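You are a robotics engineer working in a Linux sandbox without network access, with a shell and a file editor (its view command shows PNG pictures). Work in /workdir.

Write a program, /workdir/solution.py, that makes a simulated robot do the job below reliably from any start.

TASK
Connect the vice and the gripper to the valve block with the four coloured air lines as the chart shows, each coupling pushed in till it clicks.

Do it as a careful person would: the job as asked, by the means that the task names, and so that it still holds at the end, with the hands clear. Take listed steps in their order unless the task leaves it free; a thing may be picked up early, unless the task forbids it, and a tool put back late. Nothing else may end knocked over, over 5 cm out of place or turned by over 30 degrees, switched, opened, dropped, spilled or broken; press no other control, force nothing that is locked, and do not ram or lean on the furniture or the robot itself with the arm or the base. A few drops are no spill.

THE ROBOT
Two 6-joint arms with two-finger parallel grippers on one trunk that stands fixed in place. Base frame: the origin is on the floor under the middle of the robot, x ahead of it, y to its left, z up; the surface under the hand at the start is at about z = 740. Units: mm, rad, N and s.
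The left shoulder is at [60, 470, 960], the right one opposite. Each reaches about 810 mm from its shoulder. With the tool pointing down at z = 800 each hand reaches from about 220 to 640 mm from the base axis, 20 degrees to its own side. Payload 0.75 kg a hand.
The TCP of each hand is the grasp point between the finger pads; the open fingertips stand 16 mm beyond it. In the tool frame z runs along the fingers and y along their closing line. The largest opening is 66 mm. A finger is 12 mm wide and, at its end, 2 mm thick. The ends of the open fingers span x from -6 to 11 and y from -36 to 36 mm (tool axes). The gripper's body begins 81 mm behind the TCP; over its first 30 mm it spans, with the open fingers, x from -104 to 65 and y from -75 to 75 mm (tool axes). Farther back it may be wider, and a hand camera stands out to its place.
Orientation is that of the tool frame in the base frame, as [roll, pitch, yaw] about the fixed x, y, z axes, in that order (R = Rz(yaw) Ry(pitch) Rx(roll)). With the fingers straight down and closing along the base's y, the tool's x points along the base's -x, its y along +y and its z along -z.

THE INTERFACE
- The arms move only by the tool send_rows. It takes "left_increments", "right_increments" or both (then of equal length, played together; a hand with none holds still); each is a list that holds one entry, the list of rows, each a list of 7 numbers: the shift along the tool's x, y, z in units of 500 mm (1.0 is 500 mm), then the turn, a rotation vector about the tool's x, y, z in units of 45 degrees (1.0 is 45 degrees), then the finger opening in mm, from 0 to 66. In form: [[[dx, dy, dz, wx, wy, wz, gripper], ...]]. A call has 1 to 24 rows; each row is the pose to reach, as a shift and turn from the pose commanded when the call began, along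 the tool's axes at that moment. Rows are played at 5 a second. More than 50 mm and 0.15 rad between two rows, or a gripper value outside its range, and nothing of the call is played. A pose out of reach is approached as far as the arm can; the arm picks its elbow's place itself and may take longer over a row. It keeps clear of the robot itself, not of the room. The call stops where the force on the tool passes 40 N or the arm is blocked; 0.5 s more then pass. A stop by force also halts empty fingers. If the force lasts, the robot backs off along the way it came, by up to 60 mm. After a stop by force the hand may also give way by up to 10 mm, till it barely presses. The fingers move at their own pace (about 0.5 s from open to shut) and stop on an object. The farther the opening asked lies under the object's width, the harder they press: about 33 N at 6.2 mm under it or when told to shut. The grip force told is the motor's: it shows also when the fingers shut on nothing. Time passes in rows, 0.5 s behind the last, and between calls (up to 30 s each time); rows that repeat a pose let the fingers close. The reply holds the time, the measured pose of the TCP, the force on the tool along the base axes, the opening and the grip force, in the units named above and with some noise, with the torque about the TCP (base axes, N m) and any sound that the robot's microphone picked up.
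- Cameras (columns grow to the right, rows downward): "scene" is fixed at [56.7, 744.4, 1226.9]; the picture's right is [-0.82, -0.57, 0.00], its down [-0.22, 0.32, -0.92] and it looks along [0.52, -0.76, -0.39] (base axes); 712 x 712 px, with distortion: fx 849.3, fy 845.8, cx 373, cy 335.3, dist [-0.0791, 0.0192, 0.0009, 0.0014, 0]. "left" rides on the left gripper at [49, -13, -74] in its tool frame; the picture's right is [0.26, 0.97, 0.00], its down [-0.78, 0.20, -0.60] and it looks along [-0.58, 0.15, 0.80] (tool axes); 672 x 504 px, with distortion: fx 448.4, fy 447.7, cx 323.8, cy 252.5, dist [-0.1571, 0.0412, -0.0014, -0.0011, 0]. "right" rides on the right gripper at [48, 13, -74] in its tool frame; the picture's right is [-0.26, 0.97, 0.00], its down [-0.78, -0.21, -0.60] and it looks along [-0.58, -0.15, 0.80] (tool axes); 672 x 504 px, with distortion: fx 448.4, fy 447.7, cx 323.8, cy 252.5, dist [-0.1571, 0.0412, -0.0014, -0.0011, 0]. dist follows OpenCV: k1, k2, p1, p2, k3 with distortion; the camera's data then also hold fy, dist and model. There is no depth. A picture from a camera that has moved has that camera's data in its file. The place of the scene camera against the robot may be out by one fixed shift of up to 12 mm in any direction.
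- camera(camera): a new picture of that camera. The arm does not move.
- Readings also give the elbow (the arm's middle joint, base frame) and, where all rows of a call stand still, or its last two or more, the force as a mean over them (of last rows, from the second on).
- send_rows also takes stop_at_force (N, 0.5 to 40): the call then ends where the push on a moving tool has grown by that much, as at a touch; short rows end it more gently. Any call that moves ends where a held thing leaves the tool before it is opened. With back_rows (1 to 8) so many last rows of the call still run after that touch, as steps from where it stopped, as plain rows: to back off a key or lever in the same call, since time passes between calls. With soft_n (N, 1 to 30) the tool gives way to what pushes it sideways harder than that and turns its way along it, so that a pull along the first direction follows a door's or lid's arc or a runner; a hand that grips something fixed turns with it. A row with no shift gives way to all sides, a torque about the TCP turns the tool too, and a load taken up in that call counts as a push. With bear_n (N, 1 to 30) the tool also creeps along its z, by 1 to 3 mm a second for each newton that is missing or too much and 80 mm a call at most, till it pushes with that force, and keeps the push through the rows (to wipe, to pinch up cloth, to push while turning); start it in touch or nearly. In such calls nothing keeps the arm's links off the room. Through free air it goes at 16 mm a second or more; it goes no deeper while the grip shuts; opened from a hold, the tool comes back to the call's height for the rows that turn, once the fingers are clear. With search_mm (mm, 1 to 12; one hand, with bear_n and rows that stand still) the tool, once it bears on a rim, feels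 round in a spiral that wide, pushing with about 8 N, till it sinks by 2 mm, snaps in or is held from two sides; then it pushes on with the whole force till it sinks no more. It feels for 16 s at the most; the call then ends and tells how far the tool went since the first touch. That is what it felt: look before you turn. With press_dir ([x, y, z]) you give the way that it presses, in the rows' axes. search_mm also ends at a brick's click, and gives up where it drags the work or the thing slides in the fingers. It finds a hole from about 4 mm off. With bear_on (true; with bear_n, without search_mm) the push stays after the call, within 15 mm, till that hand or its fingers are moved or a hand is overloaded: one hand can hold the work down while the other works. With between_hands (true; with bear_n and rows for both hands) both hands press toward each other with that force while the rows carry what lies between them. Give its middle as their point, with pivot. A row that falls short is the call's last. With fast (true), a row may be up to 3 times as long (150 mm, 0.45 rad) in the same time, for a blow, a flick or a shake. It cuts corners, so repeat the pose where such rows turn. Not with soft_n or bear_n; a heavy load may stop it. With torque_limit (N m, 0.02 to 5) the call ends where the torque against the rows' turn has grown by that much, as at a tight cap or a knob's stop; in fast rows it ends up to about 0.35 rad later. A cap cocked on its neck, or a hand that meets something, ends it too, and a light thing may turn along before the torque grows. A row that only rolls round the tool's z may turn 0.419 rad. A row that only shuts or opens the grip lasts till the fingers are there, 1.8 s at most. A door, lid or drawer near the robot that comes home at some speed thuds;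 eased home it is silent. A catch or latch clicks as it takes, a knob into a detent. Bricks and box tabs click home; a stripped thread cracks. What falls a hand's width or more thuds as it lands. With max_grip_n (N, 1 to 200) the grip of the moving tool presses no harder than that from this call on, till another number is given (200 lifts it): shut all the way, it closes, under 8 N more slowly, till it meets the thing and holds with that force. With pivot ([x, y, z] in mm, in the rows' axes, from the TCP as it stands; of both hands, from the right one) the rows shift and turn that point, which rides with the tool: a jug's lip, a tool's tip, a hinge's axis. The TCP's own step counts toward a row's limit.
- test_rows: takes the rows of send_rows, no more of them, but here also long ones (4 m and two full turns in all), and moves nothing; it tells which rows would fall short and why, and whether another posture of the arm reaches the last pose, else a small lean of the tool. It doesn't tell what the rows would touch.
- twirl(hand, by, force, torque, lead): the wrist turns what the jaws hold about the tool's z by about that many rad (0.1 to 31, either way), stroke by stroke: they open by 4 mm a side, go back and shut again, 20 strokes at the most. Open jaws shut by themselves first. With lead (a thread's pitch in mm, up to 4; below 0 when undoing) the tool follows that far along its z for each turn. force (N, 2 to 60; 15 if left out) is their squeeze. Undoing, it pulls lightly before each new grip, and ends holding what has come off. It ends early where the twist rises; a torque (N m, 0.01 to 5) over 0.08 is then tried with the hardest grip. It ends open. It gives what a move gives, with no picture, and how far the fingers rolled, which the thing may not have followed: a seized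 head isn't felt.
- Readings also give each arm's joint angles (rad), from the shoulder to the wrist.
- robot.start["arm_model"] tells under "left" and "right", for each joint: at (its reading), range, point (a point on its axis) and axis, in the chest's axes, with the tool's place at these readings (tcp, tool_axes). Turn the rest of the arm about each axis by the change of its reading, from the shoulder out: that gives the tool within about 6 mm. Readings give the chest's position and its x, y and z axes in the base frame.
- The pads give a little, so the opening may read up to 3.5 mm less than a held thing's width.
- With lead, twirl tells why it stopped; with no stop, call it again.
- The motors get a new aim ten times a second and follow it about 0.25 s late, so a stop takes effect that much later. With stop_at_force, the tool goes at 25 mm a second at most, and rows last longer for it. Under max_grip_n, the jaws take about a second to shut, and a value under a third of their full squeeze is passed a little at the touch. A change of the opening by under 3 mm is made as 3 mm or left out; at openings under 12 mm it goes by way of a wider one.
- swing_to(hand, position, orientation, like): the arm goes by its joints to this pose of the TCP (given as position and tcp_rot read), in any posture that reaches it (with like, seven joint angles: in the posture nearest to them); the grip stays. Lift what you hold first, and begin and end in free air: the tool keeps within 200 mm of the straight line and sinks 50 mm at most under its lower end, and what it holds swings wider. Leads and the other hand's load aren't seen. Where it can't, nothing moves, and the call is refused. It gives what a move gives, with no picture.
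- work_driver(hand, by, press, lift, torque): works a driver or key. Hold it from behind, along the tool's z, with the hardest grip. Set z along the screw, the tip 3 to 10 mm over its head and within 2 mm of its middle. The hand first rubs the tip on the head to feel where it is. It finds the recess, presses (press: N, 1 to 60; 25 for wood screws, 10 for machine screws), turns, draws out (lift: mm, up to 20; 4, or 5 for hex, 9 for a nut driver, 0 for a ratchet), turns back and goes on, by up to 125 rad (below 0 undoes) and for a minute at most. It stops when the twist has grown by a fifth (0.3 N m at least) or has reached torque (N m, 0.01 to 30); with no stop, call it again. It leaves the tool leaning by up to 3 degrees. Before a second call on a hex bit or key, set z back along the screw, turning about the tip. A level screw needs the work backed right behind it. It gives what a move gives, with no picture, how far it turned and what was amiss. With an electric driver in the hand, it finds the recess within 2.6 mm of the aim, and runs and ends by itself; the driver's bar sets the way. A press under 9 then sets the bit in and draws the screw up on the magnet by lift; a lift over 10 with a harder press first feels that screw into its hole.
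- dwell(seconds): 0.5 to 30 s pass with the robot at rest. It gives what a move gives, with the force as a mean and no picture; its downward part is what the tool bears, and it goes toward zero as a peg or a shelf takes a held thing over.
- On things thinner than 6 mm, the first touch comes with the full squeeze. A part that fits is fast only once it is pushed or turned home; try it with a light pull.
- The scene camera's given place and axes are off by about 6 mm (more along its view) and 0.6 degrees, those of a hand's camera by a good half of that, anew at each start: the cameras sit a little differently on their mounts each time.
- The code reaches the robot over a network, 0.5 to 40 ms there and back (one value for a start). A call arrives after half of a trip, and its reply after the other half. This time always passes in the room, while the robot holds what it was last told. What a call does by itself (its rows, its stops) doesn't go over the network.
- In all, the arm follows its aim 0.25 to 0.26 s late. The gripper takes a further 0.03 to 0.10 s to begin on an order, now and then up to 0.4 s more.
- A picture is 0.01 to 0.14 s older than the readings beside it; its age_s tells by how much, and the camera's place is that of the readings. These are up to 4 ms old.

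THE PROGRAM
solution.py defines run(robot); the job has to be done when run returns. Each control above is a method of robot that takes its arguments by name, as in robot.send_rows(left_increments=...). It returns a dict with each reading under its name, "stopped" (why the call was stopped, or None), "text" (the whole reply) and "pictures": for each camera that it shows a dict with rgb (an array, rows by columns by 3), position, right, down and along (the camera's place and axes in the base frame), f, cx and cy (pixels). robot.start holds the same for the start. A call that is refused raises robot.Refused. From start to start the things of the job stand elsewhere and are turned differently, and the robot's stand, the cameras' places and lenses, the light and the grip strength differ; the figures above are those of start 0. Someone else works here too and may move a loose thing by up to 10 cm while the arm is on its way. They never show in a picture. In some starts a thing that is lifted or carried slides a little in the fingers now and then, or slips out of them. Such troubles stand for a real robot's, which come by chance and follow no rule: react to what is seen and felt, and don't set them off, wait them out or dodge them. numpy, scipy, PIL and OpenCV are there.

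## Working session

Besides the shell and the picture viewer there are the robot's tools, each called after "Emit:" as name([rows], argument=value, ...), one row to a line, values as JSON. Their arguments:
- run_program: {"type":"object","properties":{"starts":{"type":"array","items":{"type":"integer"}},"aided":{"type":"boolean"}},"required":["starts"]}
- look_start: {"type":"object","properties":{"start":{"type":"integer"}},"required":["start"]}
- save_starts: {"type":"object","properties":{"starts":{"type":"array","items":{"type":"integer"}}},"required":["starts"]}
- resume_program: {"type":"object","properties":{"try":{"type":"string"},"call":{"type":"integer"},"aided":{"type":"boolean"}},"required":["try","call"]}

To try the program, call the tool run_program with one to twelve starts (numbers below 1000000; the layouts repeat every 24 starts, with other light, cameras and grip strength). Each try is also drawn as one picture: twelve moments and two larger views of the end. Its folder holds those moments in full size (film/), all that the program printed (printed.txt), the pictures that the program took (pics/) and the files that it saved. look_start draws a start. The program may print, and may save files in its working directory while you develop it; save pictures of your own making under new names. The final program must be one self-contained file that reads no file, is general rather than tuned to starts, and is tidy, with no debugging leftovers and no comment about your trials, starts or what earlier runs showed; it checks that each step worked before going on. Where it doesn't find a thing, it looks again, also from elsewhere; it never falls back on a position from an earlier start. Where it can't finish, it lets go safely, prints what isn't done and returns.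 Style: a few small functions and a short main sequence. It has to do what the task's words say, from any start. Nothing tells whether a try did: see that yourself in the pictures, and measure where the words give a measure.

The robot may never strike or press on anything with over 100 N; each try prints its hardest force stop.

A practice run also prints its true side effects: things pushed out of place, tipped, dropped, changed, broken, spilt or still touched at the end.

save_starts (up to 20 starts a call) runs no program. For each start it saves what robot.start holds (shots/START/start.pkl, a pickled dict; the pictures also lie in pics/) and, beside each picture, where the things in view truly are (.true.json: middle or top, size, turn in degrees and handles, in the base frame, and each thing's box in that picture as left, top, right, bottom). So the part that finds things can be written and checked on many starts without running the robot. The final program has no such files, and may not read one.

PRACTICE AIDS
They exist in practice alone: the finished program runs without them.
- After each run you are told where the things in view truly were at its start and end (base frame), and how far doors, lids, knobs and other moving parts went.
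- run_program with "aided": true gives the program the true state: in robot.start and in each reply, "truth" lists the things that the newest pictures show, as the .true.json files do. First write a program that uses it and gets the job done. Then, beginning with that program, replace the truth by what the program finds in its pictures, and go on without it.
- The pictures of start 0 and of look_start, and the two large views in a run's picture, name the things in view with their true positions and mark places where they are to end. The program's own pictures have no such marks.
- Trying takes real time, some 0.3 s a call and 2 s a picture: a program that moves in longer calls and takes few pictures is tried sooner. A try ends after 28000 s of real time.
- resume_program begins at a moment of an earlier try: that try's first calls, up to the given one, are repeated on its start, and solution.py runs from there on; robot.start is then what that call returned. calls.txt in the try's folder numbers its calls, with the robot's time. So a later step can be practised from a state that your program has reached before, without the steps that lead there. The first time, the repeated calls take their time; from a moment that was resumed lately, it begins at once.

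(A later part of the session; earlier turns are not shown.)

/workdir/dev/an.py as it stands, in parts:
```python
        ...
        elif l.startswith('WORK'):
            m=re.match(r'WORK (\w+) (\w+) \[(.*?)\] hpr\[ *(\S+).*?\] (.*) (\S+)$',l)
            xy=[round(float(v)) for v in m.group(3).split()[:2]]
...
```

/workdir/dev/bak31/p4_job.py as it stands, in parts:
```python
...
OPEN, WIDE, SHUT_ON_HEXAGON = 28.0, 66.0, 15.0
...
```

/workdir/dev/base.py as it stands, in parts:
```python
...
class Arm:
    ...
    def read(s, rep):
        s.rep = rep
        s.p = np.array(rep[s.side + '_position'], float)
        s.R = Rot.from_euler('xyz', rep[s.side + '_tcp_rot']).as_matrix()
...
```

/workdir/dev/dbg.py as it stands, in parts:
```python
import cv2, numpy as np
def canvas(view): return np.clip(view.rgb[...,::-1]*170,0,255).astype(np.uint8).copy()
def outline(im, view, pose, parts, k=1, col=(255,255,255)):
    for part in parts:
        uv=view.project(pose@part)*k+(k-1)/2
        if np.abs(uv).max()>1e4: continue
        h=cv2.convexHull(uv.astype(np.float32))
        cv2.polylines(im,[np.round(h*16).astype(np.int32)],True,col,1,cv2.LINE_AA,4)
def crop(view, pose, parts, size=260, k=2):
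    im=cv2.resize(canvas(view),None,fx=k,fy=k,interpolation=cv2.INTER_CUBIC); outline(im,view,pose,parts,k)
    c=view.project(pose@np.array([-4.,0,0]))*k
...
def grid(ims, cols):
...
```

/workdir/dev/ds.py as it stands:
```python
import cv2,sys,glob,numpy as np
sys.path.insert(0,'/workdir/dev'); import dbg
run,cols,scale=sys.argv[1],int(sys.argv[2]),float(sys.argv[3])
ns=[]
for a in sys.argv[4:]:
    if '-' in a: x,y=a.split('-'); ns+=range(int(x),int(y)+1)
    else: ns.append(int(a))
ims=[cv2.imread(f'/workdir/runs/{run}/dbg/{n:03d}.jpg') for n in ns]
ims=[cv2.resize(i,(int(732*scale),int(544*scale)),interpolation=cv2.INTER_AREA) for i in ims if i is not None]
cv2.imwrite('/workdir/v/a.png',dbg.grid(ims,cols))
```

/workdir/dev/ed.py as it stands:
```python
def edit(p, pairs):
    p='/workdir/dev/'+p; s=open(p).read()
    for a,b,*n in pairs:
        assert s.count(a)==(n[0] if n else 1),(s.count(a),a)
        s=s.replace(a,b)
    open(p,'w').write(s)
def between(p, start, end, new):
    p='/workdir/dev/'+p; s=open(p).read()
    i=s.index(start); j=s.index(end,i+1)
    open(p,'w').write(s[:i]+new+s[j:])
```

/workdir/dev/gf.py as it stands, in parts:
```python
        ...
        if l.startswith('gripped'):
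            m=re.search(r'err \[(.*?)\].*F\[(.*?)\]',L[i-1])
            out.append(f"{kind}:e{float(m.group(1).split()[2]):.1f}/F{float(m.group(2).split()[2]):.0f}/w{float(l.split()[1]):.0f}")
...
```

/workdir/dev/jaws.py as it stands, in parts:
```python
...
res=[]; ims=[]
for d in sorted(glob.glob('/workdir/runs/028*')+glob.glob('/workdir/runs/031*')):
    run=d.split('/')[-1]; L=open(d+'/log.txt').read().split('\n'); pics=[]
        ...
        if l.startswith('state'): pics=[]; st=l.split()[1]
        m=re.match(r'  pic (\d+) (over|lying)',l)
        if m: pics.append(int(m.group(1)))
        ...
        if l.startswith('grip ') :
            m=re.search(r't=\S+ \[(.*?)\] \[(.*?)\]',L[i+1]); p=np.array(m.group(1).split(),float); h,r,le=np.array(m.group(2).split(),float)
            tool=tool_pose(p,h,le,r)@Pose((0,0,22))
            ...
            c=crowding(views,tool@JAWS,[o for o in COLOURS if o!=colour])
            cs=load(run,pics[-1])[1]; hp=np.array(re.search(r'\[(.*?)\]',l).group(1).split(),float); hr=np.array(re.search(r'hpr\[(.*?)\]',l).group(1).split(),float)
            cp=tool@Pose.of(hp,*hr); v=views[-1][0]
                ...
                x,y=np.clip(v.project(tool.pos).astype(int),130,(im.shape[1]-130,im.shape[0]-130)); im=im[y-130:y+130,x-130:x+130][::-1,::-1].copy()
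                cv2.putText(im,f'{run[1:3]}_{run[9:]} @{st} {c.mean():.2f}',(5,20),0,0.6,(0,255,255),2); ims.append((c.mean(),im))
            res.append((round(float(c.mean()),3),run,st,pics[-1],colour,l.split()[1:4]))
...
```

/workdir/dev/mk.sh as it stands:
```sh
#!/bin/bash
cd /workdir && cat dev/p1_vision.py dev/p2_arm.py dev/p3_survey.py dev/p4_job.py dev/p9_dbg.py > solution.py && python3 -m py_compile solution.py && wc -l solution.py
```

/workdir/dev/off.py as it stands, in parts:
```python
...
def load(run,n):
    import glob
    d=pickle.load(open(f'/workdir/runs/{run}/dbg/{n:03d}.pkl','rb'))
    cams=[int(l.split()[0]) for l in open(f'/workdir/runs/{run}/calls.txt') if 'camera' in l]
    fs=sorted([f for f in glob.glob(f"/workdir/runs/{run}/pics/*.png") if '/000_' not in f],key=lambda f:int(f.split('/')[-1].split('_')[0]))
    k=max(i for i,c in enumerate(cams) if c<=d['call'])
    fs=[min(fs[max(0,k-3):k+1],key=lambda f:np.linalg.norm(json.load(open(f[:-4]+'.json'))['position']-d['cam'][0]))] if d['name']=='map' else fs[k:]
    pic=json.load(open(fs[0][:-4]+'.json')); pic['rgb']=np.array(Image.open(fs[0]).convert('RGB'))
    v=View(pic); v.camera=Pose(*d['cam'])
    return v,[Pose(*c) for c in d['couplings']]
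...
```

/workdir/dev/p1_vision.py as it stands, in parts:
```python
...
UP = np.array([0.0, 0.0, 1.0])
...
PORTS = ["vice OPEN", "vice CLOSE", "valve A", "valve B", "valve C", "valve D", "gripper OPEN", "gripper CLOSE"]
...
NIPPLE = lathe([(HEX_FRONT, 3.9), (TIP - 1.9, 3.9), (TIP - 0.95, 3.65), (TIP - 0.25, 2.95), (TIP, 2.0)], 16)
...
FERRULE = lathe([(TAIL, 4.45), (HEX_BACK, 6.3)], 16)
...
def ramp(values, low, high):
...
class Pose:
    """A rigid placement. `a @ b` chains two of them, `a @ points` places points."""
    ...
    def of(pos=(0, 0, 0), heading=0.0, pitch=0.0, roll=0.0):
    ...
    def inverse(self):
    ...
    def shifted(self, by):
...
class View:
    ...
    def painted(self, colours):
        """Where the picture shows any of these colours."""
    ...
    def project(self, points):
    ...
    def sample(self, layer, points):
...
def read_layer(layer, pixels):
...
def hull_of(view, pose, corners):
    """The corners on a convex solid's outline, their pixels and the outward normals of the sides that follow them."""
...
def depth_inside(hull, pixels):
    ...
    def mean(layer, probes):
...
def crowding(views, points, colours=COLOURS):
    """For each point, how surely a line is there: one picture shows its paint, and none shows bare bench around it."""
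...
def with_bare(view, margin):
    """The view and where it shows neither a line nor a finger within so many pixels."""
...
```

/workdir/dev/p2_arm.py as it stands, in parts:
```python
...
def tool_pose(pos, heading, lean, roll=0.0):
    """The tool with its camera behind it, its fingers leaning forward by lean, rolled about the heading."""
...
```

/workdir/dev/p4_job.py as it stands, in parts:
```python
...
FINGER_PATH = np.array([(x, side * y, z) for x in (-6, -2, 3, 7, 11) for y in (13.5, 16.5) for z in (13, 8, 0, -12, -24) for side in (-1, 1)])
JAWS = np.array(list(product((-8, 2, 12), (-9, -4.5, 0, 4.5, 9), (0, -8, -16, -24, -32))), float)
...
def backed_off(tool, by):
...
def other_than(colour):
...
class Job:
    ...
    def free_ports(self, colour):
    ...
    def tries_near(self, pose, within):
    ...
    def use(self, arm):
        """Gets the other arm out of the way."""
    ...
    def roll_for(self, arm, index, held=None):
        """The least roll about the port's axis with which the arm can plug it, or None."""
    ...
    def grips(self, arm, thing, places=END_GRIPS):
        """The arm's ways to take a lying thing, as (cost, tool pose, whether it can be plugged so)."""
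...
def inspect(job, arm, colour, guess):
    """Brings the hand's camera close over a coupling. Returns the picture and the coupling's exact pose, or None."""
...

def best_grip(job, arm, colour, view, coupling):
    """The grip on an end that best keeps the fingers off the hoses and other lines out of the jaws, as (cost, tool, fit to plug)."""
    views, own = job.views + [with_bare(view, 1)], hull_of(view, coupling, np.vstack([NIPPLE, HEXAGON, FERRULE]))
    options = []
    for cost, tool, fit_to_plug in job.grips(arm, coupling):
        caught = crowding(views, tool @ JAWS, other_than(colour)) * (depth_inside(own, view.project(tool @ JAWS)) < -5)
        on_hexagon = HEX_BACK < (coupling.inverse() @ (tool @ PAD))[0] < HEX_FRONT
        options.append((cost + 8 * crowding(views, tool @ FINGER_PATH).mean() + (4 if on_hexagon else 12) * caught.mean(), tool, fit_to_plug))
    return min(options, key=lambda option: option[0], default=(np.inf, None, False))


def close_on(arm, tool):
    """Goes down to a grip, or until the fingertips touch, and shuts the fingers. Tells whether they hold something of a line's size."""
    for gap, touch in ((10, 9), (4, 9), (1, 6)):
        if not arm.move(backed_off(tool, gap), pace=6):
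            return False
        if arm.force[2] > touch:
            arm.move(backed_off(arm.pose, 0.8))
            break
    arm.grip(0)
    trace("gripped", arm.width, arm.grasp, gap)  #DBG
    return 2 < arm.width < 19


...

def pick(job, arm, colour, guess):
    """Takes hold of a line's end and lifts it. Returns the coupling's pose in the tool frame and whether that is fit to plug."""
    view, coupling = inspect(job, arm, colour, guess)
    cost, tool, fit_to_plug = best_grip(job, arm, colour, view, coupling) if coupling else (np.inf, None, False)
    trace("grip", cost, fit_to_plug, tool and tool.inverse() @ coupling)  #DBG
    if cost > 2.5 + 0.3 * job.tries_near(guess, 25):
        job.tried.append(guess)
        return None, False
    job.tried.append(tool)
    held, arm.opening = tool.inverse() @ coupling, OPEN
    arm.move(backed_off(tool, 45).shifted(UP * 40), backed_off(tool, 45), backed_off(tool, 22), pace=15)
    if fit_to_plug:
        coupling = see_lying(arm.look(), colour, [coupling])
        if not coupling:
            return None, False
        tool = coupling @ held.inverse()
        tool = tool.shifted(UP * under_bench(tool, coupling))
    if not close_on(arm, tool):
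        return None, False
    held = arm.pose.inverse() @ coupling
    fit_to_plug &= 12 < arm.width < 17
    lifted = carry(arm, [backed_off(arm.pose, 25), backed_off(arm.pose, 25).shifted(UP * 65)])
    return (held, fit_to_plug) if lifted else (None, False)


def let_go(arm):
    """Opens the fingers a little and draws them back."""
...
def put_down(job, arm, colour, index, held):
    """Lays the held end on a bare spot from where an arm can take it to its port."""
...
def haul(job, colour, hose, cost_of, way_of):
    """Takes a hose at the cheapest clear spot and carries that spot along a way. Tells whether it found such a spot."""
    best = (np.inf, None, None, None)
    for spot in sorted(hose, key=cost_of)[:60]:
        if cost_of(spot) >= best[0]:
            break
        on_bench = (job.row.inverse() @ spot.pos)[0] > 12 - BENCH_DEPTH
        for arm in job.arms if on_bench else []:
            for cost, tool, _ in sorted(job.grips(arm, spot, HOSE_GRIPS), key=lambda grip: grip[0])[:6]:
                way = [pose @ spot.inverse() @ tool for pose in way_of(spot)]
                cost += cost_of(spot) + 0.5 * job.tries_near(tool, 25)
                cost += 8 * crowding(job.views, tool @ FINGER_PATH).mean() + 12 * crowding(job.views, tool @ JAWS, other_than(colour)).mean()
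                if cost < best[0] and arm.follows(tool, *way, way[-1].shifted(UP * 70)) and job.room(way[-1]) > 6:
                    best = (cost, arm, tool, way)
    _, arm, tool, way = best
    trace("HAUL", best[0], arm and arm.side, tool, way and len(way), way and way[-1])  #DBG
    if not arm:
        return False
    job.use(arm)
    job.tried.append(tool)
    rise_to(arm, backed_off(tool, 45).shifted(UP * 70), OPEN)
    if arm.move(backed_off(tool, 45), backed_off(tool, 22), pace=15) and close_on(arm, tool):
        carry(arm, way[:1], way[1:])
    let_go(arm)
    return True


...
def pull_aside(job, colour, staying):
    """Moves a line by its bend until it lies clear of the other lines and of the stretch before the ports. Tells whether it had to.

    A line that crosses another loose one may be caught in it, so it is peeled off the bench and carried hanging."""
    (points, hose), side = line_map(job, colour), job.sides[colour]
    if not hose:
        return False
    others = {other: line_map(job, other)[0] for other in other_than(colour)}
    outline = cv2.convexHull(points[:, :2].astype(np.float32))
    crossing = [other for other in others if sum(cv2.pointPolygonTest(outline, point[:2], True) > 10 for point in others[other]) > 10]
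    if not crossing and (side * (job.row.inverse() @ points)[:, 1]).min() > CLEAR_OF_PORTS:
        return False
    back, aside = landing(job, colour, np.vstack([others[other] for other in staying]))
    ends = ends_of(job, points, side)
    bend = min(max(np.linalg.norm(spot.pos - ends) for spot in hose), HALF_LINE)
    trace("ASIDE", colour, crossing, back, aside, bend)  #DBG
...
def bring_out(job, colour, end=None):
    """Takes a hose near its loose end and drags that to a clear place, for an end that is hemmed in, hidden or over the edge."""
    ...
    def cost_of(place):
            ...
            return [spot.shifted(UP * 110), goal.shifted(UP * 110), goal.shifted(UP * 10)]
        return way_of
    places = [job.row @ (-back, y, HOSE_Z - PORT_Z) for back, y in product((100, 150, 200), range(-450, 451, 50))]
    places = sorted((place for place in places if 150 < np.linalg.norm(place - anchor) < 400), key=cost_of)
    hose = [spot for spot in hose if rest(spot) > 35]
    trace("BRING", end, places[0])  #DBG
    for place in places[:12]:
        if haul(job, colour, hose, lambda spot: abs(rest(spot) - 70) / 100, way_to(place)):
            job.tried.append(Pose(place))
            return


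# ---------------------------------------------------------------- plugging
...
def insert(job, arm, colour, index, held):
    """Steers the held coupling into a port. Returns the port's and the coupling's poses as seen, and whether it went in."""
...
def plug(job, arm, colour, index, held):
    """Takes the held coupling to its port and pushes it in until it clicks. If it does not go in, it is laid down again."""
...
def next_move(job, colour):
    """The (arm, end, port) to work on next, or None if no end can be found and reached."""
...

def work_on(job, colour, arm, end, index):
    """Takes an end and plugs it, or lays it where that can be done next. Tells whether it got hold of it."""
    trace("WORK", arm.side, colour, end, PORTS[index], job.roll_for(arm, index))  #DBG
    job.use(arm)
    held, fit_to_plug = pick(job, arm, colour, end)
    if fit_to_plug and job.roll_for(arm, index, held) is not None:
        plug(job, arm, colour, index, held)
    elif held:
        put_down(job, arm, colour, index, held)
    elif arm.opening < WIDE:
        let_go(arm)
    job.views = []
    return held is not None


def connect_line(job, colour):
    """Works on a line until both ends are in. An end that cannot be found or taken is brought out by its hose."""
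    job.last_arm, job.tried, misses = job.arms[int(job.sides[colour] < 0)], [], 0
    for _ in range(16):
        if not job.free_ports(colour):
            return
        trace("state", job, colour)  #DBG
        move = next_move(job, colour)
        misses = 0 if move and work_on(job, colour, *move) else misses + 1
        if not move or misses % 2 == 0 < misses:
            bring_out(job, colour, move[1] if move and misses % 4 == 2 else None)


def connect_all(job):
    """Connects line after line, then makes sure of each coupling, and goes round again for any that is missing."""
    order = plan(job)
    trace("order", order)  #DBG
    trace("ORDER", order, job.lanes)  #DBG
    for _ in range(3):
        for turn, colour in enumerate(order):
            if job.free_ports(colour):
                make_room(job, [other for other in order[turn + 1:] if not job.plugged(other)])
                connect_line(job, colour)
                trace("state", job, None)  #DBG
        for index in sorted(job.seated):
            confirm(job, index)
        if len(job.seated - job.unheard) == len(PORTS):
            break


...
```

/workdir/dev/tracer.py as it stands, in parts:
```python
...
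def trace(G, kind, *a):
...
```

```bash
cd /workdir && python3 dev/an.py '036_*' '031_start71'; ls runs/036_start71; grep -n "EV\|PLUG\|HAUL\|ASIDE\|BRING\|grip " runs/036_start71/log.txt | cut -c1-200; ls runs/031_start71
```

```text
===== 036_start71
@326 p l blue 480,227,48>vC/0 c2.02! w5 put0.3
@348 p4 l blue 421,301,68>vC/0 c0.0 w13 f. *. OK
@378 p10 r red 416,-322,90>B/None c0.0 w15 put0.65 FAIL
@400 p14 l red 420,105,32>B/-12 c0.12 w14 f. *. OK
@433 p21 r red 460,-171,-30>gC/0 c0.16 w15 put0.16 FAIL
@457 p26 r red 443,-224,-60>gC/0 c0.16 w15 put0.28 FAIL
@478 p30 r red 431,-289,-62>gC/0 c0.0 w15 f. *. OK
===== 031_start71
@35 p15 ygbr H(0.0,l) w5 H(0.0,r) w5 H(0.0,l) w5
@111 p31 r yellow 319,-164,90>vO/None c0.0 w15 put0.72
@128 p34 r yellow 448,-136,-30>C/12 c0.0 w15 f... *. OK
@162 p41 l yellow 454,103,40>vO/0 c0.0 w16 f. *. OK
@194 p48 l green 323,294,-92>gO/None c0.0 w15 put0.84
@211 p51 l green 428,228,48>A/0 c0.0 w15 f. *. OK
@244 p58 r green 438,-89,-38>gO/0 c0.0 w15 f. *. OK
@276 p65 l blue 444,298,-90>D/None c0.0 w15 put0.69
@292 p68 r blue 444,-89,-42>D/0 c0.0 w15 f. *. OK
@326 p76 l blue 480,227,42>vC/0 c1.5! w2
@344 p80 l blue 479,227,44>vC/0 c1.44! w2
@365 p85 B H(1.31,l) w5
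@386 p89 l blue 417,76,56>vC/0 c0.0 w15 f. *. OK
@414 p95 r red 417,-321,90>B/None c0.0 w15 put1.1
@431 p98 l red 440,89,30>B/-12 c0.0 w15 f. *. OK
@463 p105 r red 449,-184,-38>gC/0 c0.68 w15 f. *. OK
@495 p112 kO w15.... kC w16.... kA w14.... kB w15.... kC w15.... kD w16.... kO w16.... kC w14....
calls.txt
dbg
film
film.png
log.txt
pics
printed.txt
solution.py
state
15:grip 2.02 False [-36.5   1.4  24.7] hpr[180. -18. 156.]
33:grip 0.0 True [-3.2 -0.  12.7] hpr[180. -18. 180.]
63:EV 375 heard: snap
68:PLUG blue vice CLOSE True
77:grip 0.0 True [-3.2  0.  11.8] hpr[-180.  -18. -180.]
93:PLUG red valve B False
104:grip 0.12 True [-3.2 -0.  13.3] hpr[-180.  -18.  168.]
134:EV 430 heard: snap
139:PLUG red valve B True
150:grip 0.16 True [-3.2  0.  12.7] hpr[180. -18. 180.]
165:PLUG red gripper CLOSE False
173:grip 0.16 True [-6.1  0.  13.7] hpr[-180.  -18. -180.]
189:PLUG red gripper CLOSE False
197:grip 0.0 True [-3.2 -0.  12.7] hpr[180. -18. 180.]
227:EV 504 heard: snap
232:PLUG red gripper CLOSE True
calls.txt
dbg
film
film.png
log.txt
pics
printed.txt
solution.py
state
```

View /workdir/runs/036_start71/film.png

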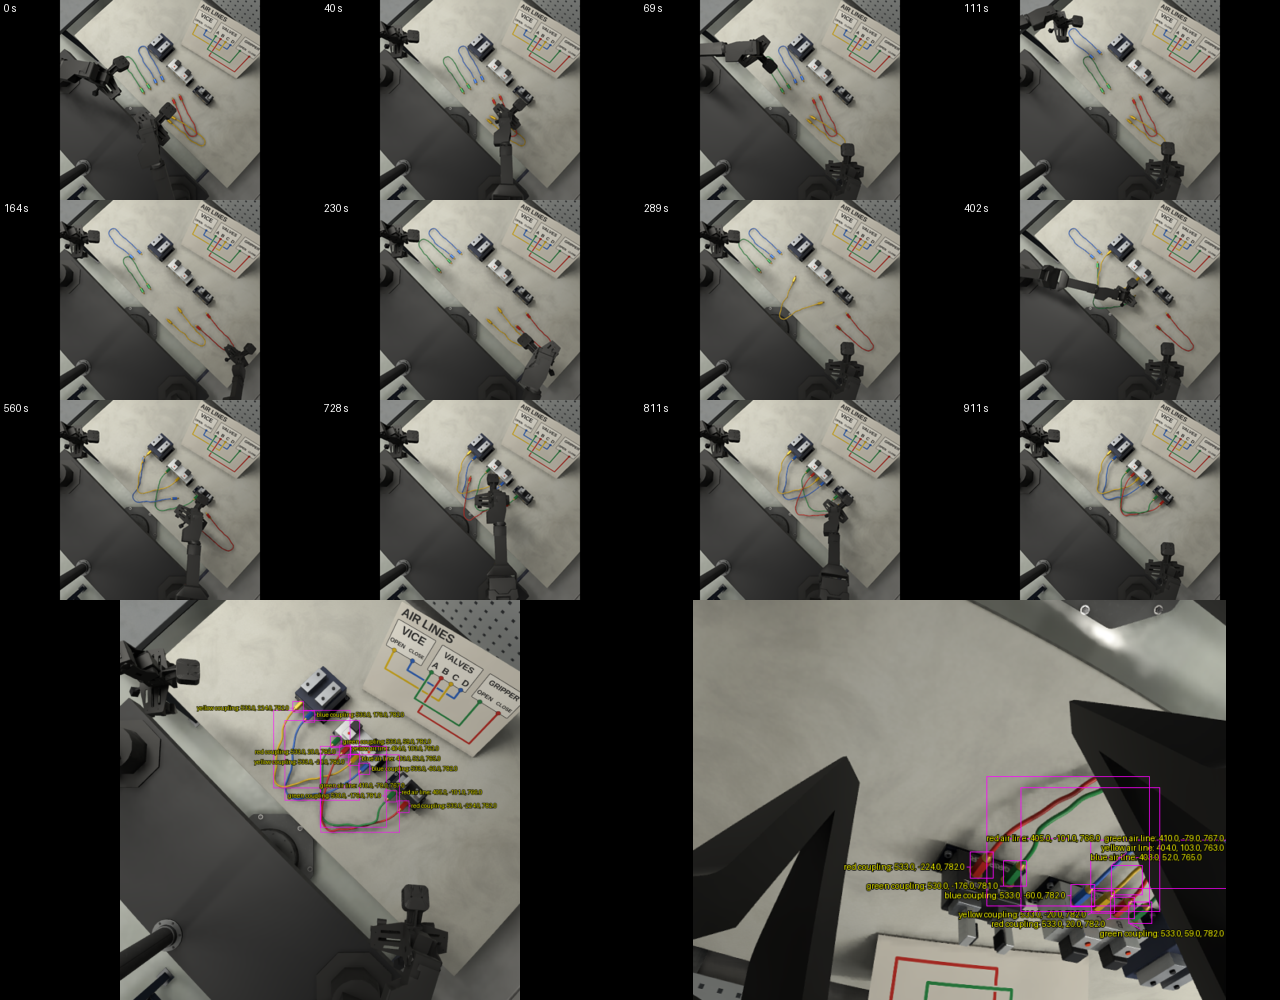

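```bash
cd /workdir && sed -n 76,93p runs/036_start71/log.txt | cut -c1-200; sed -n 150,189p runs/036_start71/log.txt | cut -c1-200; python3 dev/ds.py 036_start71 4 0.55 13-14 24-26 28-30
```

```text
  pic 12 lying [ 417.3 -318.3  749.9] hpr[92.7  0.5  8.7] 0.96
grip 0.0 True [-3.2  0.  11.8] hpr[-180.  -18. -180.]
    mv r t=698.4 [ 418. -332.  781.] [93.  0. 18.] err [-0.9 -1.8  0.2] 0.4 F[-3.  -2.   2.4] w28.1
  pic 13 lying [ 417.8 -314.6  746.1] hpr[92.9 -1.6  0.3] 0.98
    mv r t=699.8 [ 418. -324.  767.] [93.  0. 18.] err [2.1 1.1 0.2] 0.6 F[-5.  -0.5  3.2] w28.1
    mv r t=700.9 [ 418. -323.  761.] [93.  0. 18.] err [1.5 0.3 0.7] 0.3 F[-5.2 -1.3  2.4] w28.1
    mv r t=701.9 [ 418. -322.  758.] [93.  0. 18.] err [-0.6 -0.4  1.4] 0.3 F[ 0.5 -1.6  6.9] w28.1
    mv r t=702.8 [ 418. -322.  760.] [93. -0. 18.] err [-1.2  0.2 -0.9] 0.3 F[ 5.3  2.5 -6. ] w28.1
gripped 15.2 33.0 1
    mv r t=706.4 [ 417. -329.  849.] [93.  0. 18.] err [-1.  -0.3  0.2] 0.2 F[ 0.4  0.8 -5.6] w15.2
    mv r t=713.1 [486.  15. 797.] [ 0. 24. 18.] err [-1.1 -3.8 -8.7] 1.2 F[-7.9 -8.   2.1] w15.6
  pic 14 held [-2.   1.  14.6] hpr[ 178.9  -17.1 -179.5] 0.74
    mv r t=716.3 [465.  12. 848.] [ 0. 23. 18.] err [ 1.3 -0.8 -3.4] 0.5 F[ 1.1  1.3 -5.5] w15.2
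put 0.65 [420.   99.1 748.5] hpr[ 0.2  0.  20. ]
    mv r t=718.3 [414.  94. 833.] [-1. 20. 17.] err [-0.2 -0.6  4.8] 0.7 F[ -7.  -12.6   0.7] w15.2
    mv r t=720.6 [414.  94. 763.] [-1. 20. 17.] err [0.9 2.6 3.4] 0.3 F[-3.7 -7.4  3.7] w15.2
    mv r t=723.7 [401.  82. 806.] [-1. 20. 17.] err [-1.5 -1.6 -7. ] 0.7 F[ 9.1 13.3 -3.7] w28.1
PLUG red valve B False
grip 0.16 True [-3.2  0.  12.7] hpr[180. -18. 180.]
    mv r t=800.5 [ 452. -166.  776.] [-29.   0.  18.] err [-0.8  0.6  0.8] 0.2 F[-5.4 -4.5  2.9] w28.1
  pic 25 lying [ 464.7 -172.4  745.9] hpr[-29.   -2.8  -4.9] 0.61 [ 464.  -172.   746.4] hpr[-29.5  -1.1  -1.2] 0.66
    mv r t=801.9 [ 455. -167.  767.] [-30.   0.  18.] err [-0.6  0.4 -0.1] 0.2 F[-4.6 -4.5  3.3] w28.1
    mv r t=803.0 [ 457. -168.  761.] [-30.   0.  18.] err [ 0.4 -0.2 -0.3] 0.4 F[-5.5 -4.   2.8] w28.1
    mv r t=803.9 [ 458. -168.  758.] [-30.   0.  18.] err [0.4 1.5 1.5] 0.6 F[-3.8 -2.2  5.5] w28.1
gripped 15.2 33.0 1
    mv r t=807.6 [ 451. -164.  848.] [-30.   0.  18.] err [  0.7  -8.2 -10.4] 1.7 F[  3.7   0.9 -11.6] w15.6
    mv r t=810.9 [ 487. -225.  796.] [ 0.  0. 18.] err [-1.   7.2  7.5] 0.8 F[-7.4 -5.6  2.6] w15.2
  pic 26 held [-5.   0.6 13.6] hpr[-179.5  -15.6 -170.5] 0.47
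    mv r t=814.1 [ 466. -218.  864.] [ 0.  1. 19.] err [ -3.7   2.4 -13.2] 1.1 F[  9.3   8.3 -19.6] w15.6
put 0.16 [ 441.1 -220.8  748.5] hpr[0.2 0.  0. ]
    mv r t=815.4 [ 434. -220.  831.] [ 0.  0. 18.] err [ 8.9 -0.8  8.8] 1.8 F[ 21.8  14.  -16.8] w15.6
    mv r t=817.9 [ 434. -220.  761.] [ 0.  0. 18.] err [-2.3  0.   7.8] 0.3 F[1.4 0.4 3.2] w15.2
    mv r t=821.0 [ 418. -220.  811.] [-0.  0. 18.] err [ 1.7 -1.9 -1.3] 0.6 F[ 9.2  5.8 -6.6] w28.5
PLUG red gripper CLOSE False
state 457 red
    mv r t=822.1 [ 420. -222.  865.] [-1.  0. 19.] err [-0.3  0.5 -2.1] 0.5 F[ 4.7  3.5 -7.6] w28.5
    mv r t=827.2 [ 366. -251. 1063.] [ 88.   0. -24.] err [-1.7  0.8  1.8] 0.5 F[ 1.4  0.4 -3.5] w65.7
  pic 27 over [([443.0, -224.0, 748.0], -60, 1.0)]
WORK right red [ 442.7 -223.6  747.5] hpr[-60.   0.   0.] gripper CLOSE 0
    mv r t=835.7 [ 420. -185.  842.] [-60.   0.   8.] err [ 0.2 -0.  -0.1] 0.3 F[1.1 0.8 2.8] w65.7
  pic 28 lying [ 445.  -224.9  744.8] hpr[-56.2  -1.7  -0. ] 0.75 [ 445.  -224.9  744.8] hpr[-56.2  -1.7  -0. ] 0.75 [ 442.4 -219.7  753.5] hpr[-56.4   3.4  12.7] 0.68 [ 442.4 -219.7  753.5] hpr[-56.4
grip 0.16 True [-6.1  0.  13.7] hpr[-180.  -18. -180.]
    mv r t=839.0 [ 436. -211.  777.] [-56.   0.  18.] err [0.9 1.1 1.1] 0.7 F[1.  2.2 4.5] w27.7
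  pic 29 lying [ 445.8 -225.1  746.6] hpr[-57.   -2.1  -0.6] 0.94
    mv r t=840.4 [ 439. -214.  767.] [-57.   0.  18.] err [2.2 2.9 1.1] 0.7 F[-4.4 -3.2  4.8] w27.7
    mv r t=841.5 [ 440. -216.  762.] [-57.   0.  18.] err [1.2 2.9 3.8] 0.5 F[3.9 3.9 8.7] w28.1
    mv r t=842.7 [ 440. -216.  759.] [-57.   0.  18.] err [1.4 3.8 5.7] 0.9 F[ 0.5  3.1 16.6] w27.7
    mv r t=843.6 [ 441. -212.  765.] [-57.   1.  18.] err [-0.4 -0.4 -0.2] 0.3 F[5.5 5.7 4.7] w28.1
gripped 14.8 32.8 1
    mv r t=847.2 [ 437. -208.  856.] [-57.   0.  18.] err [ -2.8  -9.8 -13.5] 2.4 F[ 0.1  0.7 -5.8] w13.7
    mv r t=851.6 [ 483. -224.  803.] [ 0.  0. 18.] err [0.7 1.5 0.5] 0.5 F[-5.5 -3.   1.5] w13.3
  pic 30 held [-5.4  1.1 24.5] hpr[ 179.9  -17.4 -146.6] 0.74
    mv r t=854.8 [ 463. -222.  864.] [ 0.  1. 18.] err [-0.9 -1.3 -1.8] 0.4 F[ 0.9  0.7 -5.6] w13.3
put 0.28 [ 441.3 -280.8  748.5] hpr[ 0.2  0.  -0. ]
    mv r t=856.4 [ 430. -279.  831.] [ 0.  0. 18.] err [0.5 2.4 2. ] 0.7 F[ 5.7  5.2 -3.5] w13.3
    mv r t=858.8 [ 430. -279.  761.] [ 0.  0. 18.] err [2.2 1.1 7.2] 0.7 F[-7.  -3.1 17.8] w13.3
    mv r t=861.6 [ 417. -279.  805.] [ 0.  1. 18.] err [-1.3 -2.4 -6.4] 0.4 F[ 4.3  2.4 -4.9] w28.1
PLUG red gripper CLOSE False
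```

View /workdir/v/a.png

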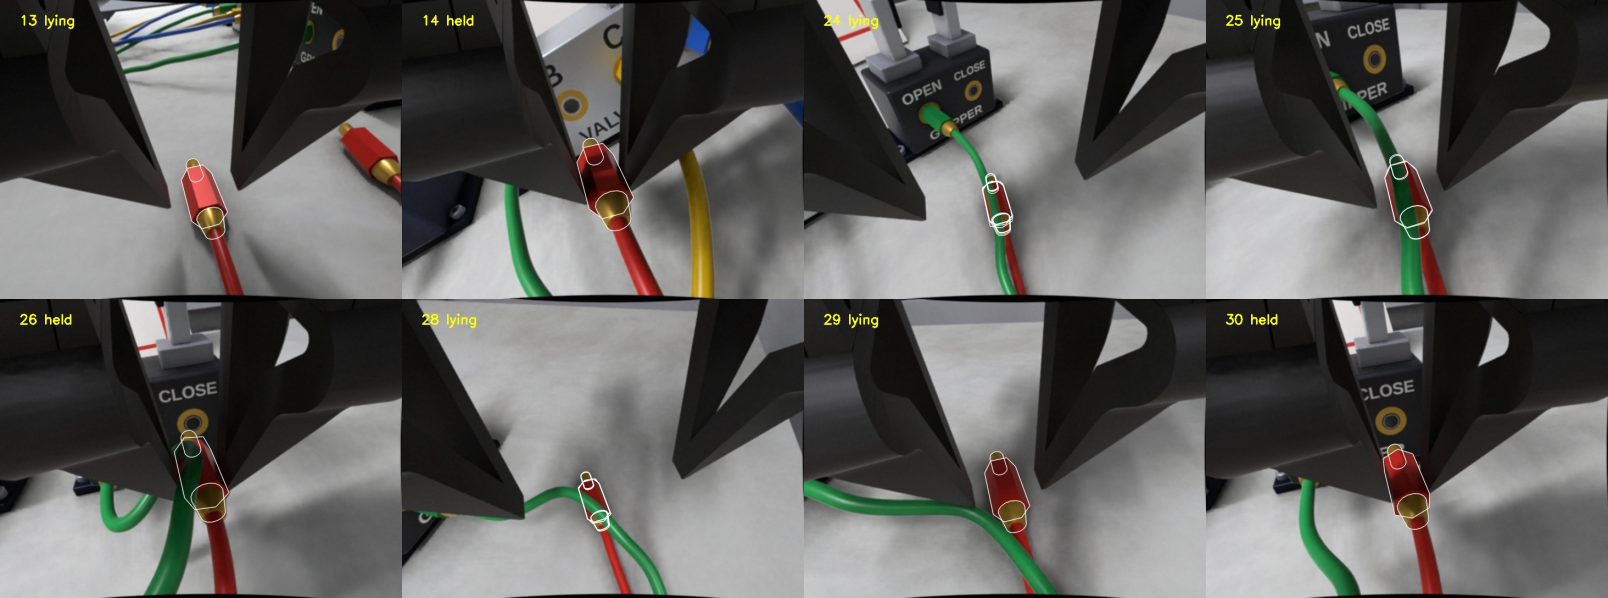

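```bash
cd /workdir && cat > dev/jaws2.py <<'E'
from off import *
import re,glob
res=[]; ims=[]
for d in sorted(glob.glob('/workdir/runs/028*')+glob.glob('/workdir/runs/031*')+glob.glob('/workdir/runs/036*')):
    run=d.split('/')[-1]; L=open(d+'/log.txt').read().split('\n'); pics=[]
    for i,l in enumerate(L):
        if l.startswith('state'): pics=[]; st=l.split()[1]
        m=re.match(r'  pic (\d+) (over|lying)',l)
        if m: pics.append(int(m.group(1)))
        if l.startswith('WORK'): colour=l.split()[2]
        if l.startswith('grip ') and 'hpr' in l:
            m=re.search(r't=\S+ \[(.*?)\] \[(.*?)\]',L[i+1])
            if not m: continue
            p=np.array(m.group(1).split(),float); h,r,le=np.array(m.group(2).split(),float)
            tool=tool_pose(p,h,le,r)@Pose((0,0,22))
            try: views=[with_bare(load(run,n)[0],6 if k<len(pics)-1 else 1) for k,n in enumerate(pics)]
            except Exception as e: print(run,e); continue
            hp=np.array(re.search(r'\[(.*?)\]',l).group(1).split(),float); hr=np.array(re.search(r'hpr\[(.*?)\]',l).group(1).split(),float)
            cp=tool@Pose.of(hp,*hr); v=views[-1][0]; jaws=tool@JAWS
            brass=np.max([depth_inside(hull_of(v,cp,part),v.project(jaws)) for part in (NIPPLE,FERRULE)],0)>-5
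            c=v.sample(v.painted(other_than(colour)),jaws)*~brass*crowding(views,jaws)
            rest=[]
            for x in L[i+1:]:
                if x.startswith('state'): break
                rest.append(x)
            fs=[np.array(re.search(r' F\[(.*?)\]',x).group(1).split(),float) for x in rest if x.startswith('    mv')]
            k=[n for n,x in enumerate([x for x in rest if x.startswith(('    mv','gripped'))]) if x.startswith('gripped')]
            fl=max([np.linalg.norm(f) for f in fs[k[0]:k[0]+3]],default=0) if k else 0
            ok='OK' if any('PLUG' in x and 'True' in x for x in rest) else 'put' if any(x.startswith('put') for x in rest) else '--'
            if c.mean()>0.015:
                im=dbg.canvas(v)
                for p,k in zip(v.project(jaws),c): cv2.circle(im,tuple(int(x) for x in p),1,(255,0,255) if k>0.5 else (255,255,255),-1)
                x,y=np.clip(v.project(tool.pos).astype(int),120,(im.shape[1]-120,im.shape[0]-120)); im=im[y-120:y+120,x-120:x+120][::-1,::-1].copy()
                cv2.putText(im,f'{run[1:3]}_{run[9:]} @{st} {c.mean():.2f}',(5,20),0,0.6,(0,255,255),2); cv2.putText(im,f'F{fl:.0f} {ok} c{l.split()[1]}',(5,230),0,0.6,(0,255,255),2); ims.append((c.mean(),im))
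            res.append(c.mean())
print(len(res))
ims.sort(key=lambda x:-x[0]); cv2.imwrite('/workdir/v/a.png',dbg.grid([i for _,i in ims[:30]],6)); print(len(ims))
E
cd dev && python3 jaws2.py
```

```text
036_start71 list index out of range
036_start71 list index out of range
036_start71 list index out of range
036_start71 list index out of range
036_start71 list index out of range
036_start71 list index out of range
036_start71 list index out of range
243
36
```

View /workdir/v/a.png

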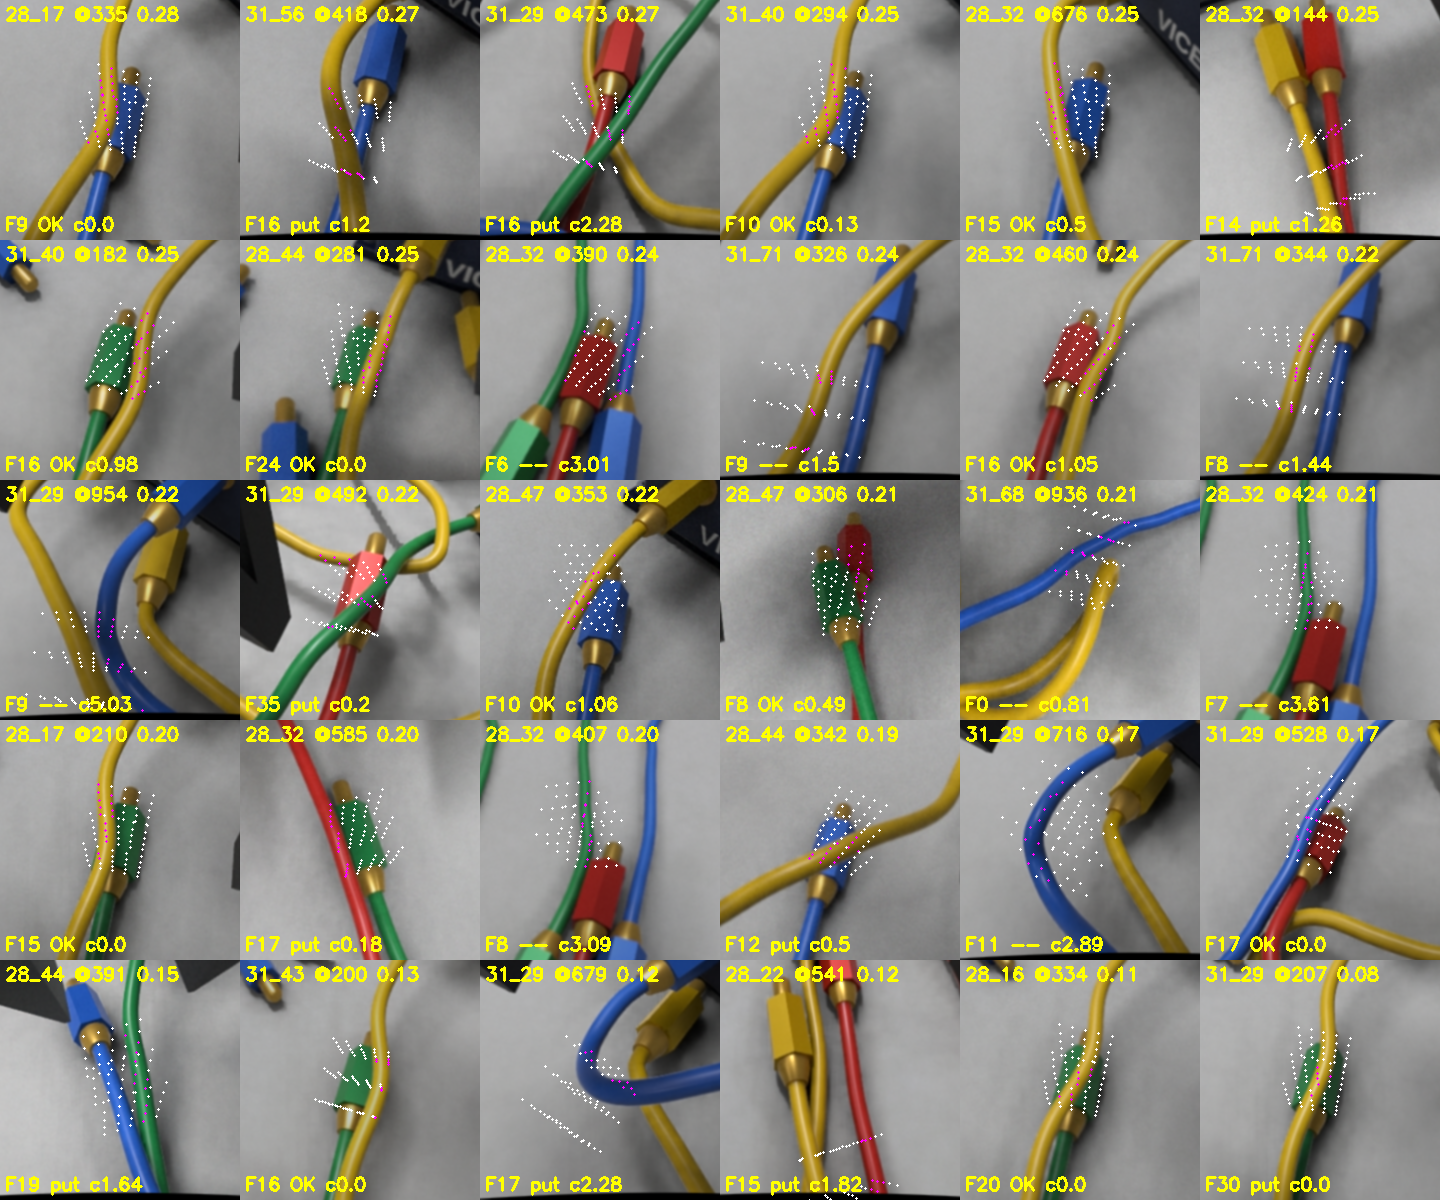

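```bash
cd /workdir && python3 - <<'E'
import sys; sys.path.insert(0,'/workdir/dev')
from ed import *
P='p4_job.py'
between(P,'def best_grip','def close_on','''def hindrance(views, tool, foreign):
    """The cost of a grip for lines that the fingers would land on, and for those points of the jaws that hold a foreign one."""
    caught = np.mean(foreign * crowding(views, tool @ JAWS))
    return 8 * crowding(views, tool @ FINGER_PATH).mean() + 3 * ramp(caught, 0.015, 0.07) + 2 * caught


def best_grip(job, arm, colour, view, coupling):
    """The least hindered grip on an end, as (cost, tool pose, whether it can be plugged so)."""
    views, brass = job.views + [with_bare(view, 1)], [hull_of(view, coupling, part) for part in (NIPPLE, FERRULE)]
    options = []
    for cost, tool, fit_to_plug in job.grips(arm, coupling):
        pixels = view.project(tool @ JAWS)
        foreign = read_layer(view.painted(other_than(colour)), pixels) * np.all([depth_inside(hull, pixels) < -5 for hull in brass], 0)
        options.append((cost + hindrance(views, tool, foreign), tool, fit_to_plug))
    return min(options, key=lambda option: option[0], default=(np.inf, None, False))


''')
between(P,'def pick(job','    arm.move(backed_off(tool, 45).shifted(UP * 40)','''def pick(arm, colour, coupling, tool, fit_to_plug):
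    """Takes hold of a line's end and lifts it. Returns the coupling's pose in the tool frame and whether that is fit to plug."""
    held, arm.opening = tool.inverse() @ coupling, OPEN
''')
edit(P,[('''                cost += cost_of(spot) + 0.5 * job.tries_near(tool, 25)
                cost += 8 * crowding(job.views, tool @ FINGER_PATH).mean() + 12 * crowding(job.views, tool @ JAWS, other_than(colour)).mean()
''','''                cost += cost_of(spot) + 0.5 * job.tries_near(tool, 25) + hindrance(job.views, tool, crowding(job.views, tool @ JAWS, other_than(colour)))
''')])
between(P,'def work_on','def connect_all','''def work_on(job, colour, arm, end, index):
    """Takes an end and plugs it, or moves it to where that can be done next. Tells whether it got anywhere."""
    trace("WORK", arm.side, colour, end, PORTS[index], job.roll_for(arm, index))  #DBG
    job.use(arm)
    view, coupling = inspect(job, arm, colour, end)
    cost, tool, fit_to_plug = best_grip(job, arm, colour, view, coupling) if coupling else (0, None, False)
    trace("grip", cost, fit_to_plug, tool and tool.inverse() @ coupling)  #DBG
    job.tried.append(tool or end)
    if cost > 2.4 + 0.12 * len(job.tried):
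        return bring_out(job, colour, coupling)
    if not coupling:
        return False
    held, fit_to_plug = pick(arm, colour, coupling, tool, fit_to_plug)
    if fit_to_plug and job.roll_for(arm, index, held) is not None:
        plug(job, arm, colour, index, held)
    elif held:
        put_down(job, arm, colour, index, held)
    else:
        let_go(arm)
    return held is not None


def connect_line(job, colour):
    """Works on a line until both ends are in. An end that cannot be found or taken is brought out by its hose."""
    job.last_arm, job.tried, misses = job.arms[int(job.sides[colour] < 0)], [], 0
    for _ in range(16):
        if not job.free_ports(colour):
            break
        trace("state", job, colour)  #DBG
        move = next_move(job, colour) if misses < 2 else None
        if move:
            misses = 0 if work_on(job, colour, *move) else misses + 1
        else:
            bring_out(job, colour)
            misses = 0
    job.views = []


''')
edit(P,[('''    if not hose:
        return
    anchor''','''    if not hose:
        return False
    anchor'''),('''            job.tried.append(Pose(place))
            return
''','''            job.tried.append(Pose(place))
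            return True
    return False
''')])
edit('off.py',[("    k=max(i for i,c in enumerate(cams) if c<=d['call'])","    cams=cams[-len(fs):]\n    k=max(i for i,c in enumerate(cams) if c<=d['call'])")])
E
dev/mk.sh
```

```text
1407 solution.py
```

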